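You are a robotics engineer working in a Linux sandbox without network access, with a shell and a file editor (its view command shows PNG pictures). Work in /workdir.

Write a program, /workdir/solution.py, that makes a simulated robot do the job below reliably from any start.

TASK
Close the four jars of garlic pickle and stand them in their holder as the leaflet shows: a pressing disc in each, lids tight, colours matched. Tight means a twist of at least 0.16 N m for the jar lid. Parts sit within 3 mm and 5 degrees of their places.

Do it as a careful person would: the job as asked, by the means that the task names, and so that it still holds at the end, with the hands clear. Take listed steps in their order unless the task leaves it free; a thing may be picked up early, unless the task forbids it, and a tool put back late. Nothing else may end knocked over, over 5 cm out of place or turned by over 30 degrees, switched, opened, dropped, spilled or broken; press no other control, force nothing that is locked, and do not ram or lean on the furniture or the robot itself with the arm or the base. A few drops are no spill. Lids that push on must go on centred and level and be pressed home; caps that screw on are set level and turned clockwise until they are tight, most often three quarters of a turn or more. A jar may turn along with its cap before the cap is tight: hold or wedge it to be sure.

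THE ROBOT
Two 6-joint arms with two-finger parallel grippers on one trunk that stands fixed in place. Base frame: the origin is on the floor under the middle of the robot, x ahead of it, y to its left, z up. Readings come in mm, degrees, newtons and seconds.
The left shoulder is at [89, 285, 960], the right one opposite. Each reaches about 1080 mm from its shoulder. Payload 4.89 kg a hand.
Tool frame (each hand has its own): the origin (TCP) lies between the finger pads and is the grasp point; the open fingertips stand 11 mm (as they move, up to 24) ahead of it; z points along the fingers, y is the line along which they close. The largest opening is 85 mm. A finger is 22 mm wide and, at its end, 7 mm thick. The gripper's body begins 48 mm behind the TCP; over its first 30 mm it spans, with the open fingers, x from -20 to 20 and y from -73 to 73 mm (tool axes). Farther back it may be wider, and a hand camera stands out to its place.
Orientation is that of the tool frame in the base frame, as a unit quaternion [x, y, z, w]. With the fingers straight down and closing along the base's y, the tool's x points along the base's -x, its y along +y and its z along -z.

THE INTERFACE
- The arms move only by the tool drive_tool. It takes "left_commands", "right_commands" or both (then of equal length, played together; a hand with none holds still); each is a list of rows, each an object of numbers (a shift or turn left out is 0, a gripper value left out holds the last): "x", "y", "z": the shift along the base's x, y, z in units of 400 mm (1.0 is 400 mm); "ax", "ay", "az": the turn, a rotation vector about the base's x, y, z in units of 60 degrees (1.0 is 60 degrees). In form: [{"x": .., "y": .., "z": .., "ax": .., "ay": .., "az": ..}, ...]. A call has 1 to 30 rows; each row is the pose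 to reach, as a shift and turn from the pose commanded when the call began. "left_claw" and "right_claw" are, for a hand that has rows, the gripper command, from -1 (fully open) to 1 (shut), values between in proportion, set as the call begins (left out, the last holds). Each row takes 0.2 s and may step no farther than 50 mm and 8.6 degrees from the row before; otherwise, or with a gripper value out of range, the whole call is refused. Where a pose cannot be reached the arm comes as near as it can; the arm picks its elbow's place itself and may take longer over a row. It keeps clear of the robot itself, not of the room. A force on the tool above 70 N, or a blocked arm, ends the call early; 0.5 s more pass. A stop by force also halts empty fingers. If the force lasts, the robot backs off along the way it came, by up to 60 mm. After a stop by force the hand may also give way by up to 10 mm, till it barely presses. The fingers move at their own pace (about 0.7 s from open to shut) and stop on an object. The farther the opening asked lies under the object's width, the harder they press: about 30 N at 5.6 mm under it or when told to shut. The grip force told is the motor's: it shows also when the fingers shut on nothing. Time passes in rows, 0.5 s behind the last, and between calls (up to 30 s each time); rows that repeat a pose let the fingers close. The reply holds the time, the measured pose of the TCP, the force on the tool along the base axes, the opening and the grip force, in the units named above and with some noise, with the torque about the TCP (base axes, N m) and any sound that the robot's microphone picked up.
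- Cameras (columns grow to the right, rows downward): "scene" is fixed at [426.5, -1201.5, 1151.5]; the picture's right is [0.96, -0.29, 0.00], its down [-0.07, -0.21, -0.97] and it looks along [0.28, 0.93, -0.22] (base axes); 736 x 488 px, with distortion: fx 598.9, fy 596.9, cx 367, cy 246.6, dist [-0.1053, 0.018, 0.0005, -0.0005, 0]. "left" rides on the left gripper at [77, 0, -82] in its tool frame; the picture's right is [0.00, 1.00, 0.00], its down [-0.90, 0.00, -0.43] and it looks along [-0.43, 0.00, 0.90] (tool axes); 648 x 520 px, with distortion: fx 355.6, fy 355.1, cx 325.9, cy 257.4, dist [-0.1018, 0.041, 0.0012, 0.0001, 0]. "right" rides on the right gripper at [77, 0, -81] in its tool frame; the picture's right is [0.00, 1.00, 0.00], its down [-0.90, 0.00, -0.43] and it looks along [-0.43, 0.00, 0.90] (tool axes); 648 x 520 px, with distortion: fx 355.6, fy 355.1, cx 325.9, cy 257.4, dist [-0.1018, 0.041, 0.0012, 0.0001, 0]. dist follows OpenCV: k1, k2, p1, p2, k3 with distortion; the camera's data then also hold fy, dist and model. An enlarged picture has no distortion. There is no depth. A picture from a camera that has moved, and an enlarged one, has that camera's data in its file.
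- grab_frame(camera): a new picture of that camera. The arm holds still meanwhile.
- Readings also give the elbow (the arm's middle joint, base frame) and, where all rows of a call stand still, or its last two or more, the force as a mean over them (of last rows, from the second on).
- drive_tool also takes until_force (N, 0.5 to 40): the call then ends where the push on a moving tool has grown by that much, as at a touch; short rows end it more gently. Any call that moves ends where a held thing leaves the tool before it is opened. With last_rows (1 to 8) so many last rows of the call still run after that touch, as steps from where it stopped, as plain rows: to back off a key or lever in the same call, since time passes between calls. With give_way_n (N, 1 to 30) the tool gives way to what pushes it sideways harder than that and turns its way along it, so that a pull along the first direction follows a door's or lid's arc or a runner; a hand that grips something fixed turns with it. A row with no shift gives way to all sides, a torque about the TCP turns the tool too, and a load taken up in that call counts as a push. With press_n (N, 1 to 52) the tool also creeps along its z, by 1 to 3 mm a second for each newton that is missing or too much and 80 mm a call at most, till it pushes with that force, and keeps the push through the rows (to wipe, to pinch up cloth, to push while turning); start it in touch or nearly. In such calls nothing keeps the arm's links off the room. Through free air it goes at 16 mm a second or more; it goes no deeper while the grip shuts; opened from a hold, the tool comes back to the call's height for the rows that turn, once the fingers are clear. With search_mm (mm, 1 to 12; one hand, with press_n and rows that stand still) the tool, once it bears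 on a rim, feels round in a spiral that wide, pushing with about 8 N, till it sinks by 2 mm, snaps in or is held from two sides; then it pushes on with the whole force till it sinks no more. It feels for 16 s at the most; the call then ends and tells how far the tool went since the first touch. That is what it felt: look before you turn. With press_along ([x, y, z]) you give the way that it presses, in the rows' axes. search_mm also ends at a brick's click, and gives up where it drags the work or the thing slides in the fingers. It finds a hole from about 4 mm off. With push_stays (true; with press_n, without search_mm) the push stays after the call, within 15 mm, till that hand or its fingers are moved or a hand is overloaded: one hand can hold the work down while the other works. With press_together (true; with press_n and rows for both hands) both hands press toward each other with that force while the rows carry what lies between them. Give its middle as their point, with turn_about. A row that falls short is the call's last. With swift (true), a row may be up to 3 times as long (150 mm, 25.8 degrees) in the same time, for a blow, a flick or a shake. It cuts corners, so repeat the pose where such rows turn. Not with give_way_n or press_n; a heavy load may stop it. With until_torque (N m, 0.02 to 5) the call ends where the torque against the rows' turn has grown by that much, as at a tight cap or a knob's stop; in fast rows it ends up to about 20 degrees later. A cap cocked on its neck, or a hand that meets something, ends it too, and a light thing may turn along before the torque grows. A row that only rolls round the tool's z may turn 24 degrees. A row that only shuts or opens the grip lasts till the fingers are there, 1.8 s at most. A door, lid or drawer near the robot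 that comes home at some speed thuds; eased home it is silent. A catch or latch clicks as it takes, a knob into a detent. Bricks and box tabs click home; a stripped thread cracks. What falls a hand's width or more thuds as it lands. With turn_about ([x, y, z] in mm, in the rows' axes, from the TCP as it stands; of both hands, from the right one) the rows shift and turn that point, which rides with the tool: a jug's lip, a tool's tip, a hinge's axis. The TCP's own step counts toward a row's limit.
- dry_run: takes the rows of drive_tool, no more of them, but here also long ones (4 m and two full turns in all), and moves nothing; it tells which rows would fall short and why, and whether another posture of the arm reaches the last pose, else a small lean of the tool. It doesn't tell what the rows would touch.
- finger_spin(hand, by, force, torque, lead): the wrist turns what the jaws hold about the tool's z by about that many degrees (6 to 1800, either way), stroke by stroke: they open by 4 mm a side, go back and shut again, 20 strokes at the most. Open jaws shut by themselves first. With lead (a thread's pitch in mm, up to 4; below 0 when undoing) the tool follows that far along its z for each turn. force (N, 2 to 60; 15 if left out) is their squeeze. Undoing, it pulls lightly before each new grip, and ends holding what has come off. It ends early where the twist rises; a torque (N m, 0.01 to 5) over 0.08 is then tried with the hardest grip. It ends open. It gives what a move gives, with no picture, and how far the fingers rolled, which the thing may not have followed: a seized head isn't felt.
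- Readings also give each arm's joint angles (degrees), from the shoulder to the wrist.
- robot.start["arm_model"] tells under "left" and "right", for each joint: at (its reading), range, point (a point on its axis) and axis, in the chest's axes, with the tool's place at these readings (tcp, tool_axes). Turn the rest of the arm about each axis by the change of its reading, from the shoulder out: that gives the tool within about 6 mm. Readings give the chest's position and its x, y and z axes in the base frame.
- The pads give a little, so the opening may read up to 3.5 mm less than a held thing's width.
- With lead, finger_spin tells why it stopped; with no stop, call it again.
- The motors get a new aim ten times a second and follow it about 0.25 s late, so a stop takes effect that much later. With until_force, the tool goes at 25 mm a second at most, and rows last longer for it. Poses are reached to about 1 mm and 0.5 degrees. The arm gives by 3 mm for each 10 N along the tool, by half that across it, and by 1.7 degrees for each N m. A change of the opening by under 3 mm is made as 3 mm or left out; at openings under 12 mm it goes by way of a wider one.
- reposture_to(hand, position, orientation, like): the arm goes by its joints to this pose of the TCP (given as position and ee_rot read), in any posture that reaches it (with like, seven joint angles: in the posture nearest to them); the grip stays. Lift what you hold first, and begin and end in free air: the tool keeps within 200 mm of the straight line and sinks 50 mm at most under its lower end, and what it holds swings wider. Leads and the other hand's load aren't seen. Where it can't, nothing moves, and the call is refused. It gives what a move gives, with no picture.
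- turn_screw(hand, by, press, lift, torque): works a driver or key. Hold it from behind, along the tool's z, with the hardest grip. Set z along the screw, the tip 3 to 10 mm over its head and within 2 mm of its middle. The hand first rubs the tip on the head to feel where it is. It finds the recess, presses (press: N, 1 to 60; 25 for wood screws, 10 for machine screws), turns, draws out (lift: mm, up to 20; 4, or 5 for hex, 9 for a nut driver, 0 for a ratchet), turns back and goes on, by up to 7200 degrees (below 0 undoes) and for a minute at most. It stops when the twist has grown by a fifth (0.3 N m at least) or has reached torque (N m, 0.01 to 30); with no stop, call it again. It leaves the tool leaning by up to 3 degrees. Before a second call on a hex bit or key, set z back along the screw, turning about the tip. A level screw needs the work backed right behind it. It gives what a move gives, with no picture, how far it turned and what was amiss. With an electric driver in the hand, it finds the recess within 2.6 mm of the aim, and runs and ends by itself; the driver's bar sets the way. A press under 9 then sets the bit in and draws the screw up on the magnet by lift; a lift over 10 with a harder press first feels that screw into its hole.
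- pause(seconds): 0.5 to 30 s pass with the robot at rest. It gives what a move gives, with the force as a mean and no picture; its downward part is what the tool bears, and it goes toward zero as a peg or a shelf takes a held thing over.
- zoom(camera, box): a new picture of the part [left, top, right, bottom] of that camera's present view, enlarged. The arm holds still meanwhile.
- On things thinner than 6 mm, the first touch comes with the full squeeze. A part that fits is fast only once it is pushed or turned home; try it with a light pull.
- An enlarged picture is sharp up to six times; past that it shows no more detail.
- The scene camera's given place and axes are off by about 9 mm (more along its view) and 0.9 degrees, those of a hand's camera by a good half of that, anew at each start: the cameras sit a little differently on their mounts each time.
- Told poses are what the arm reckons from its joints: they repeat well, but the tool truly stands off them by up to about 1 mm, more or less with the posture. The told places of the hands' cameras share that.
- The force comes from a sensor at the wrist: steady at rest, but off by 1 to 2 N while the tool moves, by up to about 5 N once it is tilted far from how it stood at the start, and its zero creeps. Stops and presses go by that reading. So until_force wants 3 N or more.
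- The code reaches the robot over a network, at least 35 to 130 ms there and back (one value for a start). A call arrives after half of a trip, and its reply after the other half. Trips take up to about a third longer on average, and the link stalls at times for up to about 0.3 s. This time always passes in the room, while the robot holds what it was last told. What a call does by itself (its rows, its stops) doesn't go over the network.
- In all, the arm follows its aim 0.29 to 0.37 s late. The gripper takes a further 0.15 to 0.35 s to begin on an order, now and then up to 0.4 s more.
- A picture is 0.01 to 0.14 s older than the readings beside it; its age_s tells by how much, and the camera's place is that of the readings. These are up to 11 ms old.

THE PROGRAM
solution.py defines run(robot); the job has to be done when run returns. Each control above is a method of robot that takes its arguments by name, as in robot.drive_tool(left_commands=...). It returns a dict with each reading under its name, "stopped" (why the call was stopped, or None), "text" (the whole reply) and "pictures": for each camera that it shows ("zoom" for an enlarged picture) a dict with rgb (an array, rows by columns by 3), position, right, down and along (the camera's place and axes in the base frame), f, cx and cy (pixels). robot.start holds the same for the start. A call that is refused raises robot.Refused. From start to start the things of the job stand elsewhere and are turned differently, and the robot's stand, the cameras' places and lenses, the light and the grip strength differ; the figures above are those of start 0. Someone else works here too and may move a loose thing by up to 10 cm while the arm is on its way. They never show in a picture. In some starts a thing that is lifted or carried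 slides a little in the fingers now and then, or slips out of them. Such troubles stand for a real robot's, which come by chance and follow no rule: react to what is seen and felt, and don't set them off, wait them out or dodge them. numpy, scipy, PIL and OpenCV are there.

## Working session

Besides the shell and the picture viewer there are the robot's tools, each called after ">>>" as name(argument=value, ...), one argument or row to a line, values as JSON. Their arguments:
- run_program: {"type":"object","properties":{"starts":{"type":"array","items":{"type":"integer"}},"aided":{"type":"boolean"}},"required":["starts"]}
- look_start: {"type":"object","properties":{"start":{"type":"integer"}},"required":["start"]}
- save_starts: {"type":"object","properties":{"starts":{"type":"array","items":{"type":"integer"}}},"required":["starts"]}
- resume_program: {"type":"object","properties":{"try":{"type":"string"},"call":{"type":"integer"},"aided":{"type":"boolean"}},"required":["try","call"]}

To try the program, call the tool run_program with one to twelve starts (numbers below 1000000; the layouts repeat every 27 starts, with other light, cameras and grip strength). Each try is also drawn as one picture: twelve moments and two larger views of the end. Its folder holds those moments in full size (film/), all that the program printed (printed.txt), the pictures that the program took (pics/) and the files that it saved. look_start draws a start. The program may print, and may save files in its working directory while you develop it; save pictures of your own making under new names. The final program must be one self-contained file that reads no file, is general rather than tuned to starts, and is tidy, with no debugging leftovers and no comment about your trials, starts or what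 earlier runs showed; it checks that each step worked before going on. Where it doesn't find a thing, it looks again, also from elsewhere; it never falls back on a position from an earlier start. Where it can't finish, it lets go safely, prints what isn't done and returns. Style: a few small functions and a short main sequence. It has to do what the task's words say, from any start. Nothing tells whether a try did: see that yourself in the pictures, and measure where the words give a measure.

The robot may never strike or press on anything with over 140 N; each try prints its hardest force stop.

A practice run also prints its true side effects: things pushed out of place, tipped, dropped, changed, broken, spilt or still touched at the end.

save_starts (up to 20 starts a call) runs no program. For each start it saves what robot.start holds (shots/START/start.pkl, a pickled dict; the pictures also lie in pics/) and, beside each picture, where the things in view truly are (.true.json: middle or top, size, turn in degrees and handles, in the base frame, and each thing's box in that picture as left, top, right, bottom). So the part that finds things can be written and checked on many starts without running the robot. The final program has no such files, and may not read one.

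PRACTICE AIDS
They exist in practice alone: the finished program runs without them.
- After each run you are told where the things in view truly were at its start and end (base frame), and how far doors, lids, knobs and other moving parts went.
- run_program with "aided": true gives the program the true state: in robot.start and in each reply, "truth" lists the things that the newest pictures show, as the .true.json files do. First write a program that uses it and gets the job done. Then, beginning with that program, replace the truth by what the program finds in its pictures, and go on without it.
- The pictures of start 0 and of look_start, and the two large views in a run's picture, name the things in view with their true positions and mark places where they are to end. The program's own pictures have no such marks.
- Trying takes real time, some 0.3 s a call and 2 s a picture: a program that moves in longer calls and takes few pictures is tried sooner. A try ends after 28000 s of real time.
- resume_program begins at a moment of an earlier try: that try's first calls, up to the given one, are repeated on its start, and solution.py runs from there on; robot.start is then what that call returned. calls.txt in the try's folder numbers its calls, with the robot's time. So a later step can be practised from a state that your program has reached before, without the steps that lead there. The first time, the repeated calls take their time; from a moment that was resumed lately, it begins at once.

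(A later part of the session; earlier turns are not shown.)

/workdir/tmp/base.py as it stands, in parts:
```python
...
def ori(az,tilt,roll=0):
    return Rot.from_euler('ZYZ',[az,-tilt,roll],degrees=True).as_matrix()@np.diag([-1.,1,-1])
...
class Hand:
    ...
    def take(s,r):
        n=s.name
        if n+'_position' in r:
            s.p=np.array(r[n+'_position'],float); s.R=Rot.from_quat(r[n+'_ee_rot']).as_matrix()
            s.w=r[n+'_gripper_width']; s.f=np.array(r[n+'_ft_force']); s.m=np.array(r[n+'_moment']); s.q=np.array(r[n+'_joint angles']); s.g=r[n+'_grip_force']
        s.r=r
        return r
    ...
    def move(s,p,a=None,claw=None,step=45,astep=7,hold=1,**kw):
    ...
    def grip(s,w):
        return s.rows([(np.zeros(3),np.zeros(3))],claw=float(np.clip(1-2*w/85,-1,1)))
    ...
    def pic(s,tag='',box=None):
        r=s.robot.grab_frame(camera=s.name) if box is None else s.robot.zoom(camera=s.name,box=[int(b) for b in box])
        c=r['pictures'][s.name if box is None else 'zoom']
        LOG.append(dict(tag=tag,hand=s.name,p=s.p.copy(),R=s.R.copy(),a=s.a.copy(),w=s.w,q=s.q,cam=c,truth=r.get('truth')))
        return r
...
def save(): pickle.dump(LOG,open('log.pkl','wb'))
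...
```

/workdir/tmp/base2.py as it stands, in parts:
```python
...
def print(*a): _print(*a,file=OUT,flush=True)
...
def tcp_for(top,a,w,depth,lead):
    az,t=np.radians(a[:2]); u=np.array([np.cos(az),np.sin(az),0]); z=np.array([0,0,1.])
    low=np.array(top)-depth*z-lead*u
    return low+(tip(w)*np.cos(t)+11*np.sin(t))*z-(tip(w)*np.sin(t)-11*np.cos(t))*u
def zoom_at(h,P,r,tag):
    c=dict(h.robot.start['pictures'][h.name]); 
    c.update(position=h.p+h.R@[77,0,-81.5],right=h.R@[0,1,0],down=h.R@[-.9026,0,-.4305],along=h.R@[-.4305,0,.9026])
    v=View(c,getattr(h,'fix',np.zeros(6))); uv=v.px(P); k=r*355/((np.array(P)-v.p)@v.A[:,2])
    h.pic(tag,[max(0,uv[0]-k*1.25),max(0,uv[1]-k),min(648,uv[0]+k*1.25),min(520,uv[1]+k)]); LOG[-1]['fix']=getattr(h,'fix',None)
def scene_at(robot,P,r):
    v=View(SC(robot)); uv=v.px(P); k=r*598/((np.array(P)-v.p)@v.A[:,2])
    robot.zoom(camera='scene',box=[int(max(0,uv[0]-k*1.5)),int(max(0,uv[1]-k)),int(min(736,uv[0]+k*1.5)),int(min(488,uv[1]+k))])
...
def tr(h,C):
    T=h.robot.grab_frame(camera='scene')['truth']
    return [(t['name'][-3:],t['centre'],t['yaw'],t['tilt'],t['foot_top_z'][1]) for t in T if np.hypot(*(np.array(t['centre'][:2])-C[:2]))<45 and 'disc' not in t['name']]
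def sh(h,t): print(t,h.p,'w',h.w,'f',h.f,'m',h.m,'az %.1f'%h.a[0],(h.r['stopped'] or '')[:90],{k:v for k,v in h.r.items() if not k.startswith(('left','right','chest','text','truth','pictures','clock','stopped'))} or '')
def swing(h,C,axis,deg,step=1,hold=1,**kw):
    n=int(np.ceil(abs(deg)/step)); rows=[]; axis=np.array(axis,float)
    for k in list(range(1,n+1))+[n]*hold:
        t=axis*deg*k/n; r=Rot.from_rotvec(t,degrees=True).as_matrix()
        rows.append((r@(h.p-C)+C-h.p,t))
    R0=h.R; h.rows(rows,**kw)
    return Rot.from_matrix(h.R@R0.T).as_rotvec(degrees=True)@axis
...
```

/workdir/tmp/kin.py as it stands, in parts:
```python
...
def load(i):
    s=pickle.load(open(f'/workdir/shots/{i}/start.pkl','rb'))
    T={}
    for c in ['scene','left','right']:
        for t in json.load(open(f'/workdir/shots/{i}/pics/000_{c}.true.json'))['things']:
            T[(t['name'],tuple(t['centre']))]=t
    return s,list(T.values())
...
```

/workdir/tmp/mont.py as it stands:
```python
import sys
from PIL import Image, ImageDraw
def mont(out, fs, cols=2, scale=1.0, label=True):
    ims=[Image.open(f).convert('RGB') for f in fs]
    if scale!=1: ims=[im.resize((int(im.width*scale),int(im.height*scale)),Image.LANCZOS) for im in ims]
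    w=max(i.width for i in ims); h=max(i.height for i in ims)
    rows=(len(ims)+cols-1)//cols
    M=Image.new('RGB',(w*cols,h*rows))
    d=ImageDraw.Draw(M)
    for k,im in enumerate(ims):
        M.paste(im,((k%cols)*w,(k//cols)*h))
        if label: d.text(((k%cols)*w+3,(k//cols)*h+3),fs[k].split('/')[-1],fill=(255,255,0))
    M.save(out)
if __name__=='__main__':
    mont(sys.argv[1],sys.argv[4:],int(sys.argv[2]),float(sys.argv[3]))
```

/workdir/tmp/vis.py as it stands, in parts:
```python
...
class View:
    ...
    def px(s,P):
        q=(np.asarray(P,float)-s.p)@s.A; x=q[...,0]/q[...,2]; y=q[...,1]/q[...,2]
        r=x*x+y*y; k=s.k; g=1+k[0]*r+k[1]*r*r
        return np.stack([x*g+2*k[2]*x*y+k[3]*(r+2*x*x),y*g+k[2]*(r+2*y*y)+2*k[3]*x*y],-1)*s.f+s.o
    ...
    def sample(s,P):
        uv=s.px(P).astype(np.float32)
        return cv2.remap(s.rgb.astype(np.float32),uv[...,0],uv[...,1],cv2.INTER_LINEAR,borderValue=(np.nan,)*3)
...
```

View /workdir/tmp/m.png

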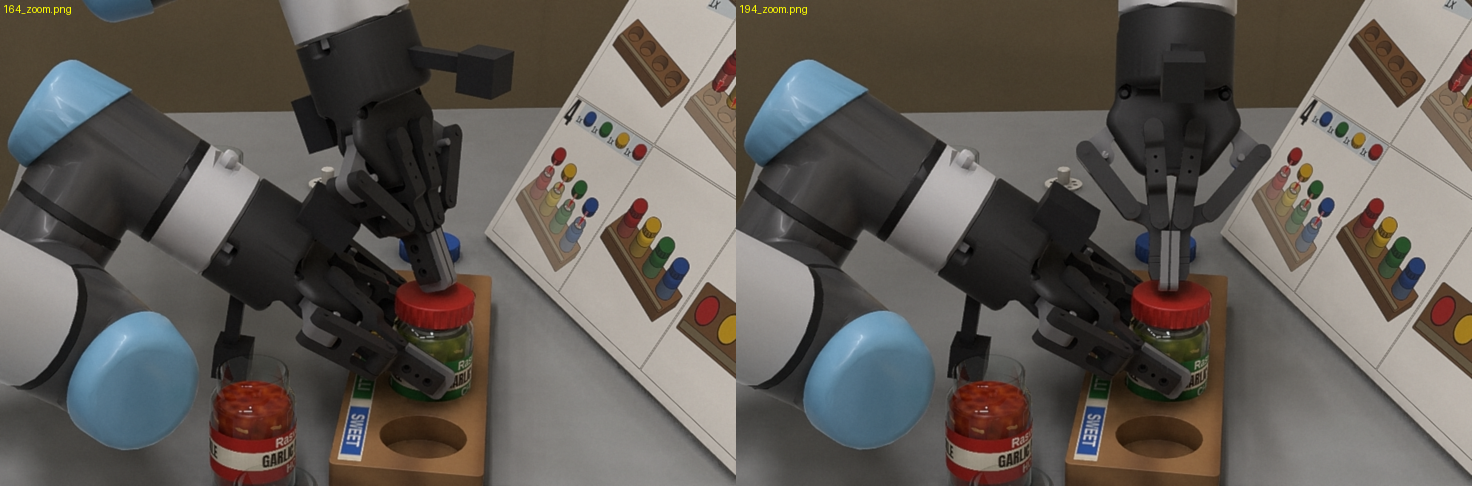

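```bash
cd /workdir; grep -n "" runs/014_start1/calls.txt | sed -n '126,132p'; python3 - <<'EOF'
import pickle
for r in ['005_start22','006_start1']:
    L=pickle.load(open(f'runs/{r}/log.pkl','rb'))
    print(r,[(i,l['tag'],l['hand'][0],l['cam']['rgb'].shape[1],[int(x) for x in l['a']]) for i,l in enumerate(L)])
EOF
ls runs/005_start22/pics | grep png | tr '\n' ' '; cat tmp/e2.py | head -40
```

```text
126:126 193.7 s pause
127:127 195.7 s drive_tool
128:128 198.0 s drive_tool
129:129 199.9 s drive_tool
130:130 200.0 s grab_frame
131:131 200.1 s zoom
132:132 201.7 s pause
005_start22 [(0, 's0', 'l', 648, [0, 0, 0]), (1, 's1', 'l', 648, [0, 15, 0]), (2, 'c', 'l', 648, [-15, 0, 0]), (3, 'c', 'l', 648, [-15, 20, -90]), (4, 'c', 'l', 648, [10, 25, -180]), (5, 'c', 'l', 648, [-15, 20, 90]), (6, 'c', 'l', 648, [-45, 25, 180]), (7, 's2', 'l', 648, [-30, 30, 180]), (8, 's3', 'l', 648, [-15, 30, 180]), (9, 's0', 'r', 648, [0, 0, 0]), (10, 's1', 'r', 648, [0, 15, 0]), (11, 'c', 'r', 648, [15, 0, 0]), (12, 'c', 'r', 648, [15, 20, 90]), (13, 'c', 'r', 648, [-10, 25, 180]), (14, 'c', 'r', 648, [15, 20, -90]), (15, 'c', 'r', 648, [45, 25, -180]), (16, 's2', 'r', 648, [30, 30, -180]), (17, 's3', 'r', 648, [15, 30, -180])]
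006_start1 [(0, 'c', 'l', 648, [-15, 15, -70]), (1, 'c', 'l', 648, [-15, 20, 80]), (2, 'c', 'l', 648, [-45, 25, 180]), (3, 'jar', 'l', 648, [-38, 25, 180]), (4, 'jarheld', 'l', 648, [-38, 25, 180]), (5, 'nearwell', 'l', 648, [-38, 25, 180]), (6, 'overwell', 'l', 648, [-38, 25, 180]), (7, 'jarin', 'l', 648, [-38, 25, 180]), (8, 'disc', 'l', 648, [-25, 25, 180]), (9, 'discheld', 'l', 648, [-25, 25, 180]), (10, 'discover', 'l', 648, [-38, 25, 180]), (11, 'discdown', 'l', 648, [-38, 25, 180]), (12, 'discin', 'l', 648, [-38, 25, 180]), (13, 'lid', 'l', 648, [-30, 25, 180]), (14, 'lidheld', 'l', 648, [-30, 25, 180]), (15, 'lidover', 'l', 648, [-30, 25, 180])]
000_left.png 000_right.png 000_scene.png 005_left.png 007_left.png 009_left.png 012_left.png 014_left.png 018_left.png 021_left.png 023_left.png 025_left.png 029_right.png 031_right.png 034_right.png 036_right.png 039_right.png 043_right.png 046_right.png 048_right.png 050_right.png def run(robot):
    t0=time.time()
    H=np.array(things(robot.start,'holder')[0]['centre'])+[0,0,12]
    hands=[Hand(robot,'left'),Hand(robot,'right')]
    for h,s in zip(hands,(1,-1)): h.move([520,s*450,1060])
    for h,s in zip(hands,(1,-1)):
        m=np.array([s,1,s]); y0=45
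        h.move([800,y0+s*300,1050],(0,0,0)); h.pic('s0'); h.show()
        h.move([720,y0+s*100,1050],(0,15,0)); h.pic('s1'); h.show()
        for a,d in [((-15,0,0),260),((-15,20,-90),260),((10,25,-180),260),((-15,20,90),260),((-45,25,180),260)]:
            a=m*a
            h.move(h.aim(H+[0,s*35,0],a,d),a); h.pic('c'); h.show()
        h.move([800,y0+s*120,1030],m*(-30,30,180)); h.pic('s2'); h.show()
        h.move([800,y0+s*330,1030],m*(-15,30,180)); h.pic('s3'); h.show()
        h.move([520,s*450,1060],m*(-15,10,180))
    save(); print(time.time()-t0)
```

```bash
cd /workdir; P=runs/005_start22/pics; python3 tmp/mont.py tmp/m.png 3 0.85 $P/005_left.png $P/007_left.png $P/023_left.png $P/029_right.png $P/031_right.png $P/050_right.png; python3 - <<'EOF'
import pickle,cv2,numpy as np
L=pickle.load(open('runs/006_start1/log.pkl','rb'))
ims=[cv2.resize(l['cam']['rgb'][...,::-1],(432,347),interpolation=cv2.INTER_AREA) for l in L[3:15]]
for im,l in zip(ims,L[3:15]): cv2.putText(im,l['tag'],(3,14),0,.5,(0,255,255))
cv2.imwrite('tmp/m2.png',np.vstack([np.hstack(ims[i:i+4]) for i in (0,4,8)]))
EOF
```

```text
(no output)
```

View /workdir/tmp/m.png

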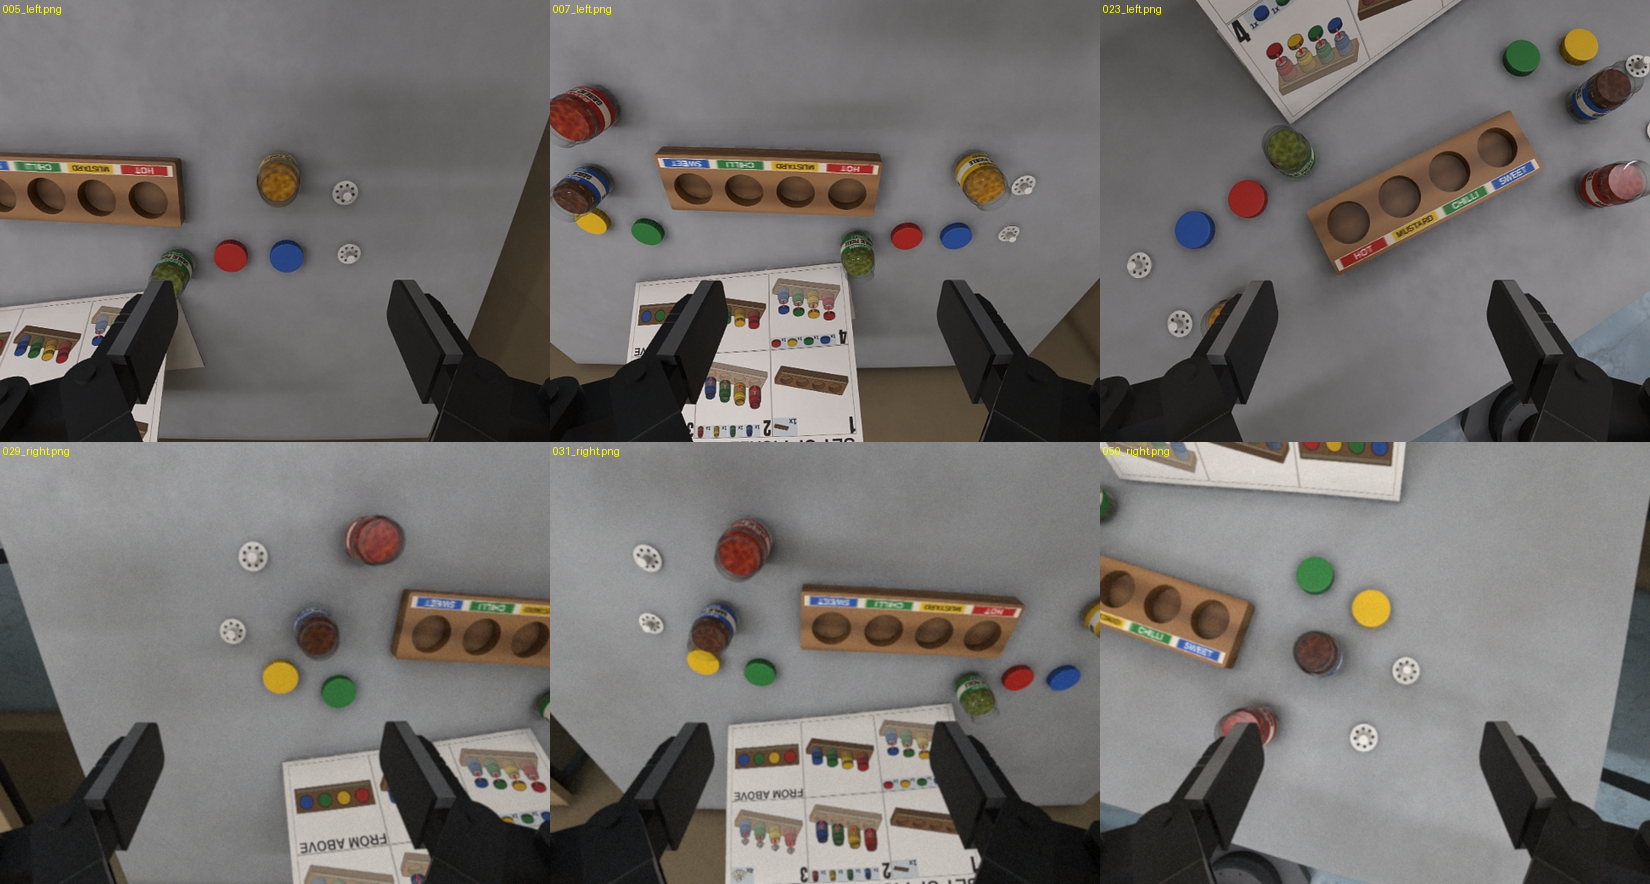

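View /workdir/tmp/m2.png

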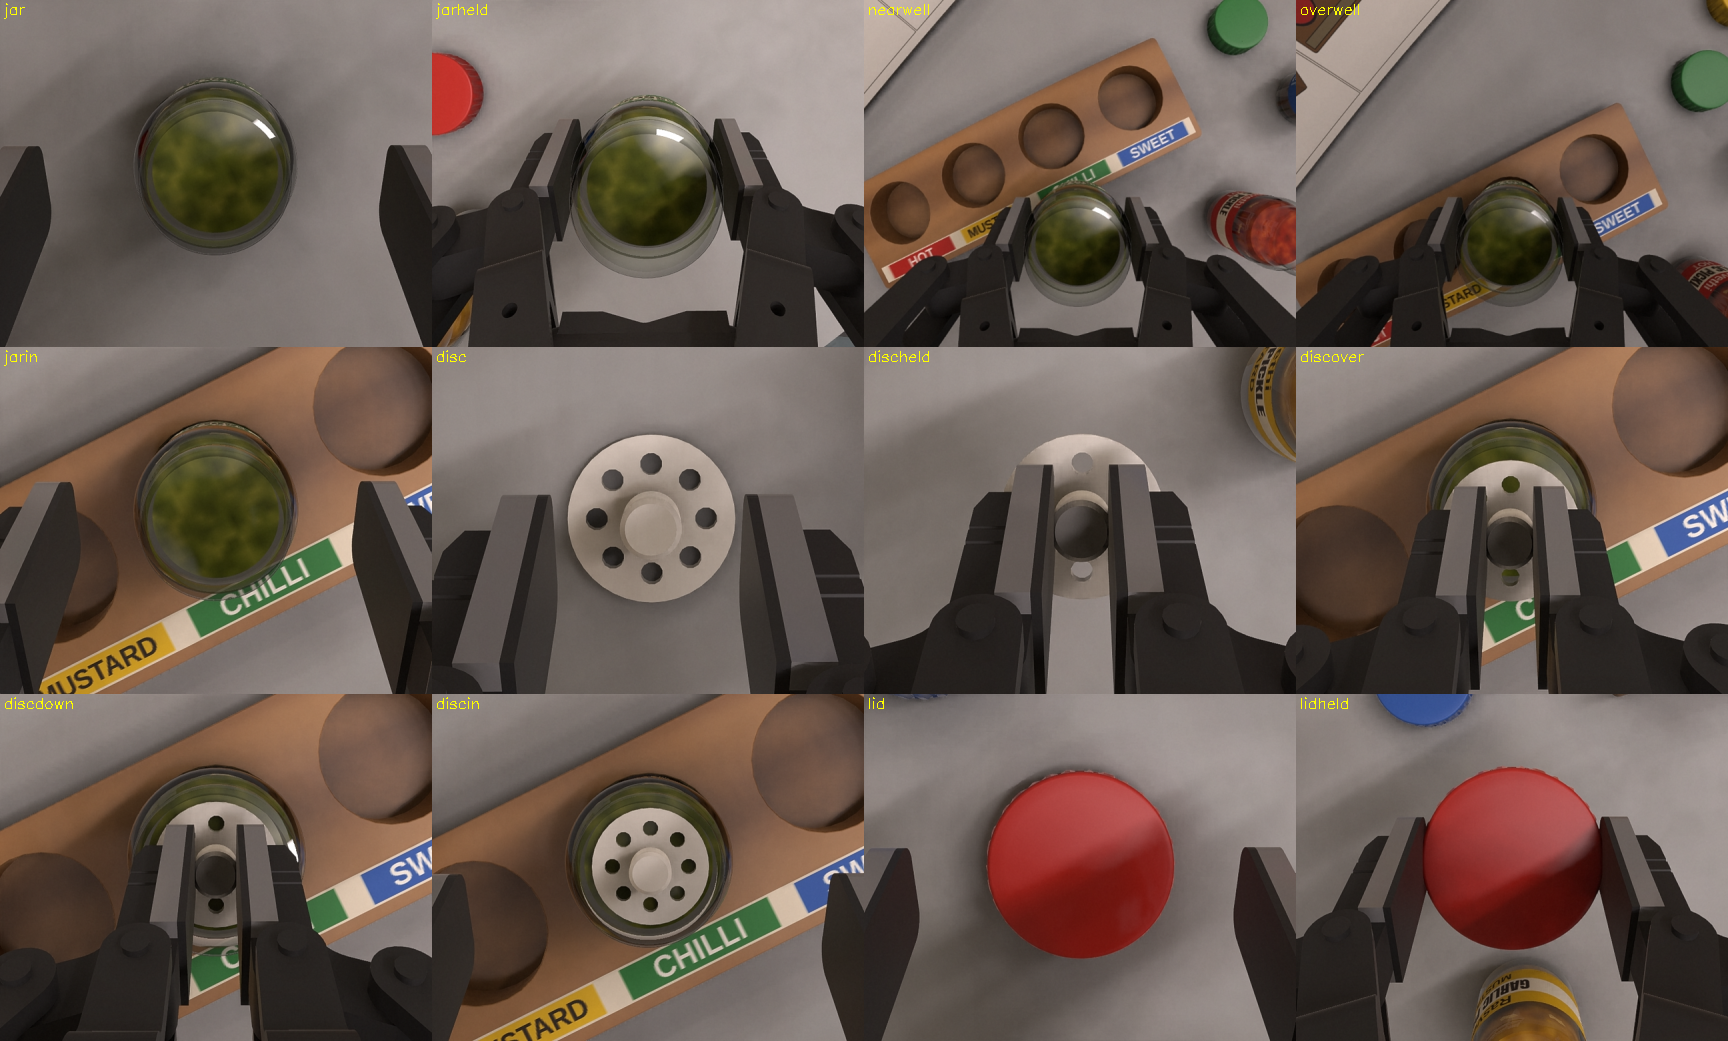

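```bash
cd /workdir; cat > tmp/edge.py <<'EOF'
import sys; sys.path.insert(0,'tmp')
from vis import *
from kin import load
ims=[]
for i in range(27):
    s,T=load(i)
    X,Y=np.meshgrid(np.arange(1200,400,-5.),np.arange(650,-650,-5.),indexing='ij'); P=np.stack([X,Y,0*X+740],-1)
    im=np.full(X.shape+(3,),np.nan)
    for c in ['scene','right','left']:
        v=View(s['pictures'][c]); I=v.sample(P); q=(P-v.p)@v.A; I[(q[...,2]<0)|(np.hypot(q[...,0],q[...,1])>1.3*q[...,2])]=np.nan
        if c!='scene': I[v.px(P)[...,1]>320]=np.nan
        ok=np.isfinite(I[...,0]); im[ok]=I[ok]
    im=np.nan_to_num(im).astype(np.uint8)[...,::-1].copy()
    for x in (600,700): cv2.line(im,(0,(1200-x)//5),(15,(1200-x)//5),(0,255,255)); cv2.line(im,(110,(1200-x)//5),(135,(1200-x)//5),(0,255,255))
    cv2.putText(im,str(i),(2,12),0,.4,(0,255,255)); ims.append(im)
ims.append(ims[0]*0)
cv2.imwrite('tmp/m.png',np.vstack([np.hstack(ims[i:i+7]) for i in range(0,28,7)]))
EOF
python3 tmp/edge.py
```

```text
(no output)
```

View /workdir/tmp/m.png

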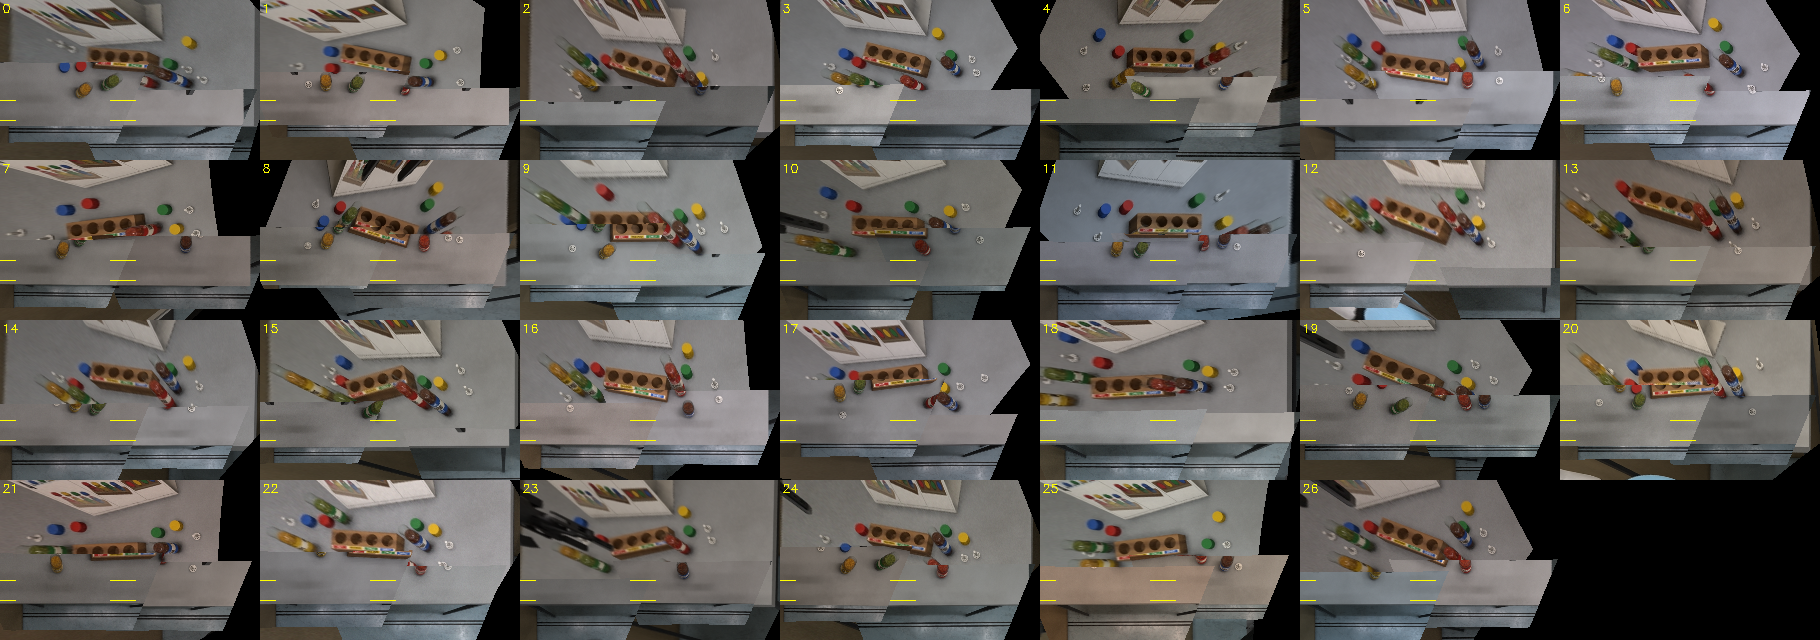

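```bash
cd /workdir; cat > tmp/e11.py <<'EOF'
def run(robot):
  try:
    h=Hand(robot,'left',[-30,25,180]); g=Hand(robot,'right',[0,0,0])
    r=robot.pause(seconds=1); h.take(r); g.take(r); sh(h,'start')
    h.move(h.p+45*Z,step=15,hold=4); sh(h,'lift')
    C=np.array([660,60,822.5]); a=[-60,25,180]
    P=tcp_for(C,a,50,11.5,6)
    h.move(P+50*Z,a,step=30); h.move(P+8*Z); h.move(P-4*Z,step=2,until_force=3); sh(h,'down')
    C=h.p-tcp_for([0,0,0],h.a,50,11.5,6)
    a=[65,50,0]; zt=ori(*a)[:,2]; P=np.r_[C[:2],775]-8*zt
    g.take(h.r); g.move(P-90*zt+60*Z,a,claw=1-2*70/85); sh(g,'pre'); print(g.q)
    g.move(P-60*zt); g.move(P,step=10,until_force=6); sh(g,'at')
    g.grip(0); sh(g,'grip'); print(tr(h,C))
    scene_at(robot,C+[0,0,30],150)
    g.pic('hold'); h.pic('turn')
    r=robot.pause(seconds=1); h.take(r); g.take(r); m0=h.m.copy(); f0=h.f.copy(); n0=g.m.copy(); e0=g.f.copy()
    tot=0
    for k in range(20):
        tot+=swing(h,C,-Z,3,step=1,hold=3); g.take(h.r)
        M=h.m-m0+np.cross((h.p-C)/1000,h.f-f0); N=g.m-n0+np.cross((g.p-C)/1000,g.f-e0)
        T=tr(h,C)
        print(f'{tot:.1f} T {M[2]:.2f} N {N[2]:.2f} f',h.f-f0,g.f-e0,h.w,[t[2] for t in T],T[-1][4],h.r['stopped'],[(k,v) for k,v in h.r.items() if not k.startswith(('left','right','chest','text','truth','pictures','clock','stopped'))])
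    scene_at(robot,C+[0,0,30],150)
  finally: save()
EOF
cat tmp/vis.py tmp/base.py tmp/base2.py tmp/e11.py > solution.py
```

```text
(no output)
```

>>> resume_program(
  try="008_start1",
  call=117,
  aided=true,
)

```text
start 1: the program ran to its end; ended at 238 s after 56 calls; force stops 0; side effects: pickle lid red is still touched; pickle jar green is still touched; picture: runs/015_start1/film.png
truly, at the start (base frame, mm): wooden jar holder middle [907.0, 49.0, 752.0], turned -102.0 degrees; pickle jar middle [750.0, -73.0, 779.0], turned -113.0 degrees; pressing disc middle [792.0, -355.0, 749.0], turned -107.0 degrees; pickle jar middle [775.0, 326.0, 779.0], turned -64.0 degrees; pressing disc middle [788.0, 415.0, 749.0], turned -70.0 degrees; pickle jar middle [767.0, 191.0, 779.0], turned -98.0 degrees; pressing disc middle [957.0, -341.0, 749.0], turned -91.0 degrees; pickle jar middle [795.0, -200.0, 779.0], turned -81.0 degrees; pressing disc middle [880.0, 457.0, 749.0], turned -110.0 degrees; jar lid middle [867.0, 281.0, 747.0], turned -92.0 degrees; jar lid middle [928.0, -262.0, 747.0], turned -90.0 degrees; jar lid middle [889.0, -188.0, 747.0], turned -113.0 degrees; jar lid middle [951.0, 285.0, 747.0], turned -84.0 degrees
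truly, at the end (base frame, mm): wooden jar holder middle [908.0, 49.0, 752.0], turned -102.0 degrees; pickle jar middle [750.0, -73.0, 779.0], turned -113.0 degrees; pressing disc middle [792.0, -355.0, 749.0], turned -107.0 degrees; pickle jar middle [775.0, 326.0, 779.0], turned -64.0 degrees; pressing disc middle [660.0, 57.0, 809.0], turned -129.0 degrees; pickle jar middle [660.0, 58.0, 780.0], turned -147.0 degrees; pressing disc middle [957.0, -341.0, 749.0], turned -91.0 degrees; pickle jar middle [795.0, -200.0, 779.0], turned -81.0 degrees; pressing disc middle [880.0, 457.0, 749.0], turned -110.0 degrees; jar lid middle [660.0, 58.0, 816.0], turned -141.0 degrees; jar lid middle [928.0, -262.0, 747.0], turned -90.0 degrees; jar lid middle [889.0, -188.0, 747.0], turned -113.0 degrees; jar lid middle [951.0, 285.0, 747.0], turned -84.0 degrees
```

```bash
cd /workdir; cat runs/015_start1/out.txt; python3 tmp/mont.py tmp/m.png 2 .8 runs/015_start1/pics/*zoom.png runs/015_start1/pics/*right.png runs/015_start1/pics/*left.png
```

```text
start [903.3  15.1 839.5] w 50.1 f [-0.5 -0.2 -0.7] m [-0.02 -0.07 -0.01] az -30.0  
lift [903.2  14.5 883.8] w 50.1 f [ 0.2 -0.1 -2.9] m [-0.03  0.01 -0.03] az -30.0  
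down [658.3  63.9 833.8] w 50.1 f [ 0.  -0.8 -2.1] m [0.07 0.05 0.  ] az -60.0 stopped in row 7 (left hand): the force on the tool changed by as much as was asked; the c 
pre [629.   -8.  898.4] w 70.5 f [ 0.1  0.  -3.7] m [ 0.35 -0.21 -0.01] az 65.0  
[ 12.3  32.4   0.  113.  181.   52.6 -40.5]
at [658.1  52.8 780.1] w 70.5 f [ 0.5 -0.3 -3.3] m [ 0.34 -0.14  0.06] az 65.0  
grip [658.2  52.3 780. ] w 51.2 f [ 0.1 -2.4 -3.9] m [ 0.38 -0.23 -0.02] az 65.0  
[('jar', [661.0, 59.0, 780.0], -141.0, 1, 820.0), ('lid', [661.0, 58.0, 816.0], -97.0, 1, 823.0)]
3.0 T 0.02 N 0.01 f [ 0.6 -0.7 -0.1] [ 0.3 -0.1  0.3] 50.1 [-141.0, -100.0] 824.0 None []
5.9 T 0.03 N 0.06 f [0.4 0.1 0.7] [ 0.9 -0.9  0.3] 50.1 [-141.0, -103.0] 824.0 None []
8.8 T 0.06 N 0.06 f [-0.3 -0.9  1.2] [ 0.8 -0.7  0.2] 50.1 [-141.0, -106.0] 824.0 None []
11.6 T 0.06 N 0.03 f [-0.5 -0.1  1.1] [ 1.  -0.5 -0.1] 50.1 [-141.0, -109.0] 824.0 None []
14.6 T 0.13 N -0.05 f [-0.4 -0.1  1.2] [ 0.8 -0.8 -0.4] 50.1 [-141.0, -112.0] 823.0 None []
17.6 T 0.16 N -0.04 f [-0.5 -0.4  1.1] [ 0.6 -0.6 -0.2] 50.1 [-141.0, -115.0] 823.0 None []
20.7 T 0.09 N 0.01 f [ 0.2  0.3 -1.2] [ 0.5 -0.6  0.1] 50.1 [-141.0, -118.0] 824.0 None []
23.7 T 0.15 N -0.14 f [ 1.1 -0.8  0.1] [-0.5  0.1  0. ] 50.1 [-141.0, -121.0] 823.0 None []
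26.5 T 0.19 N -0.16 f [0.6 0.2 0.1] [ 0.5 -0.4 -0.2] 50.1 [-141.0, -124.0] 823.0 None []
29.3 T 0.22 N -0.16 f [ 0.5 -0.9 -1.5] [1.  0.1 0.4] 50.1 [-141.0, -127.0] 824.0 None []
32.5 T 0.29 N -0.28 f [-0.5 -0.9 -0.4] [ 0.4 -0.4  0. ] 50.1 [-141.0, -130.0] 823.0 None []
35.6 T 0.30 N -0.21 f [-0.6 -0.2 -2.1] [ 1.2 -0.5  0.2] 50.1 [-141.0, -133.0] 824.0 None []
38.1 T 0.12 N -0.10 f [ 0.1 -0.2 -1.7] [ 0.9 -0.8  0. ] 50.1 [-141.0, -135.0] 823.0 None []
40.6 T 0.76 N -0.67 f [ 0.8 -3.4 -0.5] [-0.9  2.3  0.2] 50.1 [-142.0, -136.0] 823.0 None []
45.0 T 0.52 N -0.47 f [-1.3 -3.9 -1.1] [0.7 3.1 1. ] 49.7 [-142.0, -136.0] 823.0 None []
47.7 T 0.53 N -0.51 f [ 0.7 -3.1 -0.1] [0.  3.  0.3] 49.1 [-142.0, -136.0] 823.0 None []
50.5 T 0.76 N -0.72 f [ 1.3 -3.2  0.3] [-0.8  3.1 -0.1] 49.1 [-142.0, -137.0] 823.0 None []
53.1 T 0.88 N -0.85 f [ 1.3 -3.8  0.4] [-1.1  3.4  0. ] 49.7 [-144.0, -138.0] 823.0 None []
56.2 T 0.89 N -0.89 f [ 0.6 -4.7  0.5] [0.6 2.9 0. ] 49.7 [-146.0, -140.0] 823.0 None []
59.2 T 0.99 N -0.98 f [-0.3 -4.2  1. ] [ 0.3  3.7 -0.2] 49.7 [-147.0, -141.0] 823.0 None []
```

View /workdir/tmp/m.png

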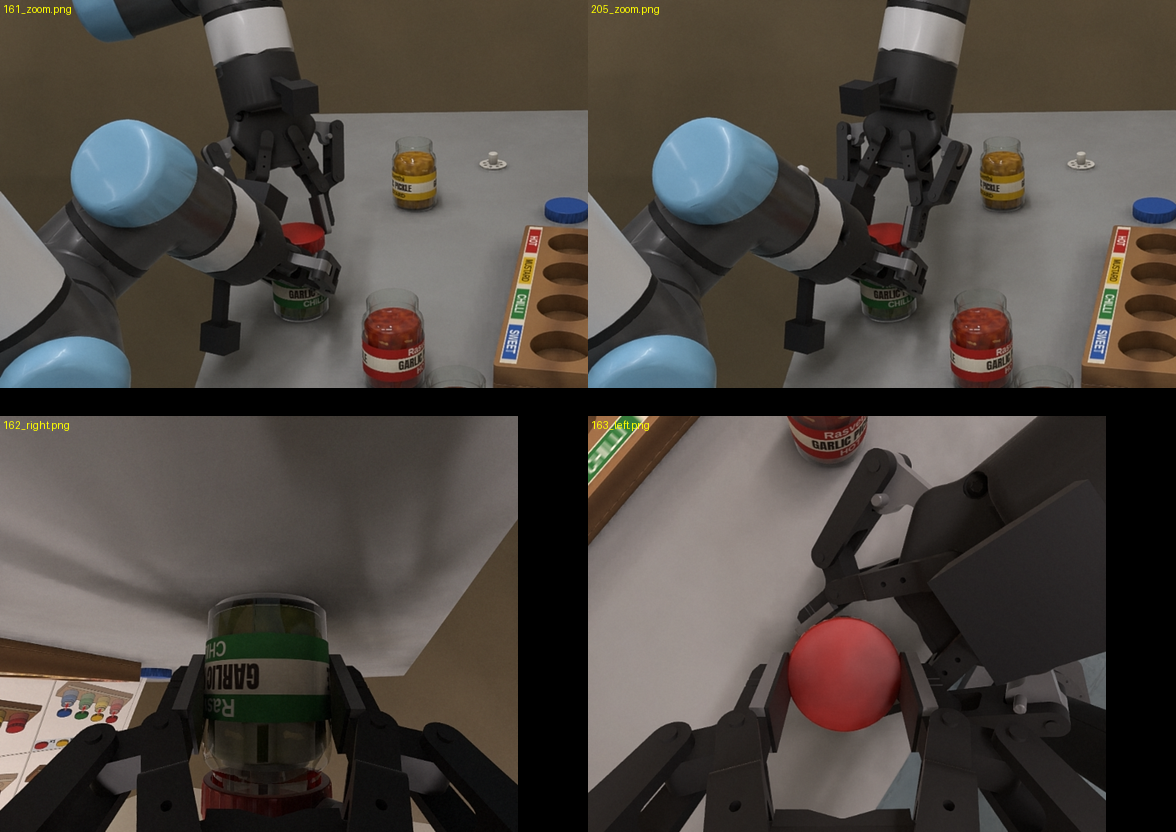

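```bash
mkdir -p /workdir/src; cd /workdir; cat > src/a_head.py <<'EOF'
"""Close four pickle jars and stand them in their holder, as the leaflet shows.

Lengths are in mm and angles in degrees, in the base frame. A thing's place is the middle of its underside.
"""
from dataclasses import dataclass

import cv2
import numpy as np
from scipy.optimize import least_squares, linear_sum_assignment
from scipy.spatial.transform import Rotation

UP = np.array([0.0, 0.0, 1.0])
TABLE = 740.0
HOLDER_TOP, WELL_DEPTH, WELL_PITCH = TABLE + 24, 18.0, 72.0
PICKLE_LEVEL = 60.0
COLOURS = ("red", "yellow", "green", "blue")  # in the order of the wells
HUES = {"red": (0, 14), "yellow": (46, 13), "green": (135, 35), "blue": (220, 30), "wood": (25, 12)}


@dataclass(frozen=True)
class Shape:
    height: float
    radius: float
    circles: tuple  # (radius, height) of the edges that a camera sees
    width: float = 0.0  # where the fingers take it
    depth: float = 0.0  # how far the fingertips reach below its top
    opening: float = 0.0  # of the fingers on their way down to it
    release: float = 0.0  # of the fingers when they let go


SHAPES = {
    "well": Shape(WELL_DEPTH, 26.8, ((26.8, WELL_DEPTH),)),
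    "jar": Shape(79.0, 26.0, ((20.0, 79.0), (22.5, 79.0), (23.0, PICKLE_LEVEL)), 52.0, 40.0, 68.0, 61.0),
    "disc": Shape(18.0, 17.5, ((17.5, 3.0), (6.0, 18.0)), 12.0, 8.0, 28.0, 16.0),
    "lid": Shape(13.5, 25.0, ((24.7, 13.5), (25.0, 0.0)), 50.0, 11.5, 64.0, 59.0),
}


def heading(angle):
    """The level unit vector at this angle from the base's x."""
    a = np.radians(angle)
    return np.stack([np.cos(a), np.sin(a), 0 * a], -1)


RING = heading(np.arange(0, 360, 5.0))
EOF
cat > src/b_see.py <<'EOF'


# ---------------------------------------------------------------- seeing

class Picture:
    """A hand camera's picture. Its colours are scaled so that the table is (1, 1, 1)."""

    def __init__(self, data, mount, grey):
        self.rgb = data["rgb"].astype(np.float32) / np.float32(grey)
        self.told_place = np.array(data["position"], float)
        self.told_axes = Rotation.from_matrix(np.array([data["right"], data["down"], data["along"]]).T).as_matrix()
        self.focus = np.array([data["f"], data.get("fy", data["f"])])
        self.middle = np.array([data["cx"], data["cy"]])
        self.dist = data.get("dist", np.zeros(5))
        self.correct(mount)

    def correct(self, mount):
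        """Apply the shift and turn by which the camera sits off its told place."""
        self.place = self.told_place + self.told_axes @ mount[:3]
        self.axes = self.told_axes @ Rotation.from_rotvec(mount[3:], degrees=True).as_matrix()
        return self

    def pixels(self, points):
        q = (points - self.place) @ self.axes
        x, y = np.clip(np.moveaxis(q[..., :2] / np.maximum(q[..., 2:], 1), -1, 0), -1.5, 1.5)
        k1, k2, p1, p2, _ = self.dist
        r = x * x + y * y
        gain = 1 + k1 * r + k2 * r * r
        return self.middle + self.focus * np.stack([x * gain + 2 * p1 * x * y + p2 * (r + 2 * x * x),
                                                    y * gain + 2 * p2 * x * y + p1 * (r + 2 * y * y)], -1)

    def sample(self, points, image=None):
        """The image's values at a 2-D array of points; NaN outside the picture."""
        return cv2.remap(self.rgb if image is None else image, self.pixels(points).astype(np.float32), None,
                         cv2.INTER_LINEAR, borderValue=(np.nan,) * 4)

    def mask(self, name):
        """1 where a whole picture shows that colour, 0 where not, NaN where the open fingers hide the table."""
        found = has_colour(cv2.GaussianBlur(self.rgb, (0, 0), 0.7), name).astype(np.float32)
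        row, column = np.indices(found.shape)
        found[(row > self.middle[1] + 55) & (abs(column - self.middle[0]) > 105)] = np.nan
        return found


def has_colour(rgb, name):
    hue, saturation, value = np.moveaxis(cv2.cvtColor(np.nan_to_num(rgb), cv2.COLOR_RGB2HSV), -1, 0)
    if name == "white":
        return (saturation < 0.2) & (value > 1.13)
    coloured = (saturation > 0.22) & (value > 0.12)
    if name == "any":
        return coloured
    middle, spread = HUES[name]
    return coloured & (abs((hue - middle + 180) % 360 - 180) < spread)


def edge_strength(picture, places, circles, gap):
    """How strongly the picture shows those circles round each of the places."""
    total = 0.0
    for radius, height in circles:
        inner, outer = (picture.sample(places[:, None] + height * UP + RING * (radius + d)) for d in (-gap, gap))
        step = np.nan_to_num(np.linalg.norm(outer - inner, axis=-1))
        total += (step / (step + 0.15)).mean(1)
    return total / len(circles)


def fit(picture, circles, place, span=12.0, rise=0.0):
    """The place, up to span aside and rise up or down, where the circles match best, and how well they do."""
    for step, gap in ((1.0, 1.0), (0.3, 0.5), (0.1, 0.4)):
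        across, upward = (np.arange(-round(s / step), round(s / step) + 1) * step for s in (span, rise))
        places = place + np.stack(np.meshgrid(across, across, upward), -1).reshape(-1, 3)
        strength = edge_strength(picture, places, circles, gap)
        place, span, rise = places[strength.argmax()], 1.5 * step, min(rise, 2 * step)
    return place, float(edge_strength(picture, place[None], circles, 1.0)[0])


CELL = 2.0
GRID = np.stack(np.meshgrid(np.arange(600, 1220, CELL), np.arange(-560, 640, CELL), [0.0], indexing="ij"), -1)[:, :, 0]


def plan_views(pictures, colour, height):
    """Each picture's mask of that colour, as seen from above on a level plane."""
    return np.array([p.sample(GRID + height * UP, p.mask(colour)) for p in pictures])


def agreed(views):
    """The share of the pictures that show the colour at each cell, among those that see the cell."""
    return np.nansum(views, 0) / np.maximum(np.isfinite(views).sum(0), 1).astype(np.float32)


def roundness(view, radius):
    """How well the mask is filled inside a circle round each cell and empty just outside it."""
    r = np.hypot(*np.mgrid[-20:21, -20:21]) * CELL
    inside, outside = r < radius - 2, (r > radius + 2) & (r < radius + 8)
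    return cv2.filter2D(view, -1, (inside / inside.sum() - outside / outside.sum()).astype(np.float32))


def peaks(score, least, count):
    """The places on the table of the best separate peaks."""
    score, found = score.copy(), []
    while len(found) < count and score.max() > least:
        found.append(GRID.reshape(-1, 3)[score.argmax()] + TABLE * UP)
        score[np.linalg.norm(GRID[..., :2] - found[-1][:2], axis=-1) < 34] = 0
    return found


def wells_of(holder):
    """The places of the wells' floors for a holder (x, y of the middle of its row of wells, turn)."""
    return np.array([holder[0], holder[1], HOLDER_TOP - WELL_DEPTH]) + np.outer(
        np.arange(-1.5, 2) * WELL_PITCH, heading(holder[2]))


def holder_axes(holder, points):
    """Coordinates along the holder from its red end to its blue, and across it away from its labels."""
    offset = points - [holder[0], holder[1], 0]
    return offset @ heading(holder[2]), offset @ heading(holder[2] + 90)


def find_holder(pictures):
    """Match the wooden block and its strip of coloured labels; None if they are not there."""
    wood, *labels = (agreed(plan_views(pictures, name, HOLDER_TOP)) for name in ("wood",) + COLOURS)
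    patch = np.stack([*np.mgrid[-85:86, -85:86] * CELL, np.zeros((171, 171))], -1)

    def match(turn):
        along, across = holder_axes((0, 0, turn), patch)
        block = (abs(along) < 148) & (abs(across - 3) < 33)
        border = (abs(along) < 165) & (abs(across + 8) < 62) & ~((abs(along) < 153) & (abs(across + 8) < 49))
        score = cv2.filter2D(wood, -1, block / block.sum() - border / border.sum())
        for k, view in enumerate(labels):
            label = (abs(along - (k - 1.5) * WELL_PITCH) < 26) & (abs(across + 41) < 6)
            score += cv2.filter2D(view, -1, label / label.sum() / 4)
        return score.max(), (*GRID.reshape(-1, 3)[score.argmax(), :2], turn)

    turn = max(map(match, range(-180, 180, 8)))[1][2]
    score, holder = max(map(match, range(turn - 6, turn + 7, 2)))
    return np.array(holder) if score > 0.9 else None


def fit_mount(pictures, holder):
    """Find how a camera sits on its mount from the wells in pictures taken with different rolls of the hand."""
    guess = np.r_[np.zeros(6), holder]
    for span in (14, 3):
        seen = []
        for picture in pictures:
            for k, well in enumerate(wells_of(guess[6:])):
                place, strength = fit(picture.correct(guess[:6]), SHAPES["well"].circles, well, span)
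                if strength > 0.3:
                    seen.append((picture, k, picture.pixels(place + WELL_DEPTH * UP)))
        if len(seen) < 8:
            return None

        def misses(x):
            rims = wells_of(x[6:]) + WELL_DEPTH * UP
            return np.concatenate([p.correct(x[:6]).pixels(rims[k]) - pixel for p, k, pixel in seen])

        guess = least_squares(misses, guess, loss="soft_l1", f_scale=0.3).x
    return (guess[:6], guess[6:]) if np.median(abs(misses(guess))) < 0.5 else None


def label_votes(pictures, jar):
    """How much of each colour the pictures show on the stripes of a jar's label."""
    votes = np.zeros(len(COLOURS))
    for picture in pictures:
        facing = RING[RING @ (picture.place - jar) > 90]
        if len(facing):
            rgb = picture.sample(jar + facing * SHAPES["jar"].radius + np.outer([15, 18, 37, 40], UP)[:, None])
            votes += [has_colour(rgb, name).sum() for name in COLOURS]
    return votes / max(votes.sum(), 1)


def find_loose(pictures, holder):
    """The jars, lids and discs on the table, as (kind, colour, place)."""
    along, across = holder_axes(holder, GRID)
    free = (abs(along) > 160) | (abs(across + 8) > 56)
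    views = plan_views(pictures, "any", TABLE + PICKLE_LEVEL - 2)
    solid = ((agreed(views) > 0.85) & (np.isfinite(views).sum(0) > 1)).astype(np.float32)
    jars = peaks(roundness(solid, 23) * free, 0.6, 4)
    votes = np.array([label_votes(pictures, jar) for jar in jars]).reshape(-1, len(COLOURS))
    found = [("jar", COLOURS[k], jars[j]) for j, k in zip(*linear_sum_assignment(-votes))]
    for jar in jars:
        free &= np.linalg.norm(GRID[..., :2] - jar[:2], axis=-1) > 40
    for kind, colour, count in [("disc", "white", 4)] + [("lid", name, 1) for name in COLOURS]:
        radius, height = SHAPES[kind].circles[0]
        scores = [roundness(np.nan_to_num(v), radius) for v in plan_views(pictures, colour, TABLE + height)]
        second_best = np.sort(scores, 0)[-2]
        found += [(kind, colour, place) for place in peaks(second_best * free, 0.45, count)]
    return found
EOF
cat > tmp/t1.py <<'EOF'
import pickle,time,sys
exec(open('src/a_head.py').read()+open('src/b_see.py').read())
sys.path.insert(0,'tmp'); from kin import load
np.set_printoptions(precision=2,suppress=True,linewidth=200)
for st in (1,4,6,22):
    try: L=pickle.load(open(f'runs/005_start{st}/log.pkl','rb'))
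    except Exception as e: print(st,e); continue
    T=load(st)[1]; allp=[]
    for hand in ('left','right'):
        l=[x for x in L if x['hand']==hand]
        if not l: continue
        grey=np.median(l[0]['cam']['rgb'][:300].reshape(-1,3),0)
        P=[Picture(x['cam'],np.zeros(6),grey) for x in l]
        t=time.time(); h=find_holder(P[1:2]); t1=time.time()
        r=fit_mount([P[3],P[5],P[6]],h); print(st,hand,grey,h,r,t1-t,time.time()-t1)
        allp+=[P[i].correct(r[0]) for i in (0,1,7,8)]
    t=time.time(); F=find_loose(allp,r[1]); print(time.time()-t)
    for k,c,p in F:
        e=min(np.hypot(*(p[:2]-t['centre'][:2])) for t in T if t['name'].endswith(k)); print((k,c,int(p[0]),int(p[1]),round(e)),end=' ')
    print()
EOF
python3 tmp/t1.py
```

```text
1 [Errno 2] No such file or directory: 'runs/005_start1/log.pkl'
4 [Errno 2] No such file or directory: 'runs/005_start4/log.pkl'
6 [Errno 2] No such file or directory: 'runs/005_start6/log.pkl'
22 left [112. 109. 110.] [864.  66. -92.] (array([-1.78, -1.36, -1.29,  0.26, -0.23,  0.36]), array([861.2 ,  62.46, -93.14])) 1.489598274230957 0.17548656463623047
22 right [134. 133. 133.] [864.  58. -92.] (array([2.33, 1.49, 1.49, 0.92, 0.13, 0.17]), array([860.61,  61.34, -93.05])) 1.4112801551818848 0.18184947967529297
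1.0804591178894043
('jar', 'yellow', 832, 344, 1) ('jar', 'green', 974, 190, 2) ('jar', 'blue', 846, -202, 1) ('jar', 'red', 738, -142, 2) ('disc', 'white', 866, 438, 1) ('disc', 'white', 856, -312, 4) ('disc', 'white', 964, 450, 2) ('disc', 'white', 1212, -100, 410) ('lid', 'red', 962, 272, 2) ('lid', 'yellow', 924, -244, 1) ('lid', 'green', 948, -160, 3) ('lid', 'blue', 962, 356, 3) 
```

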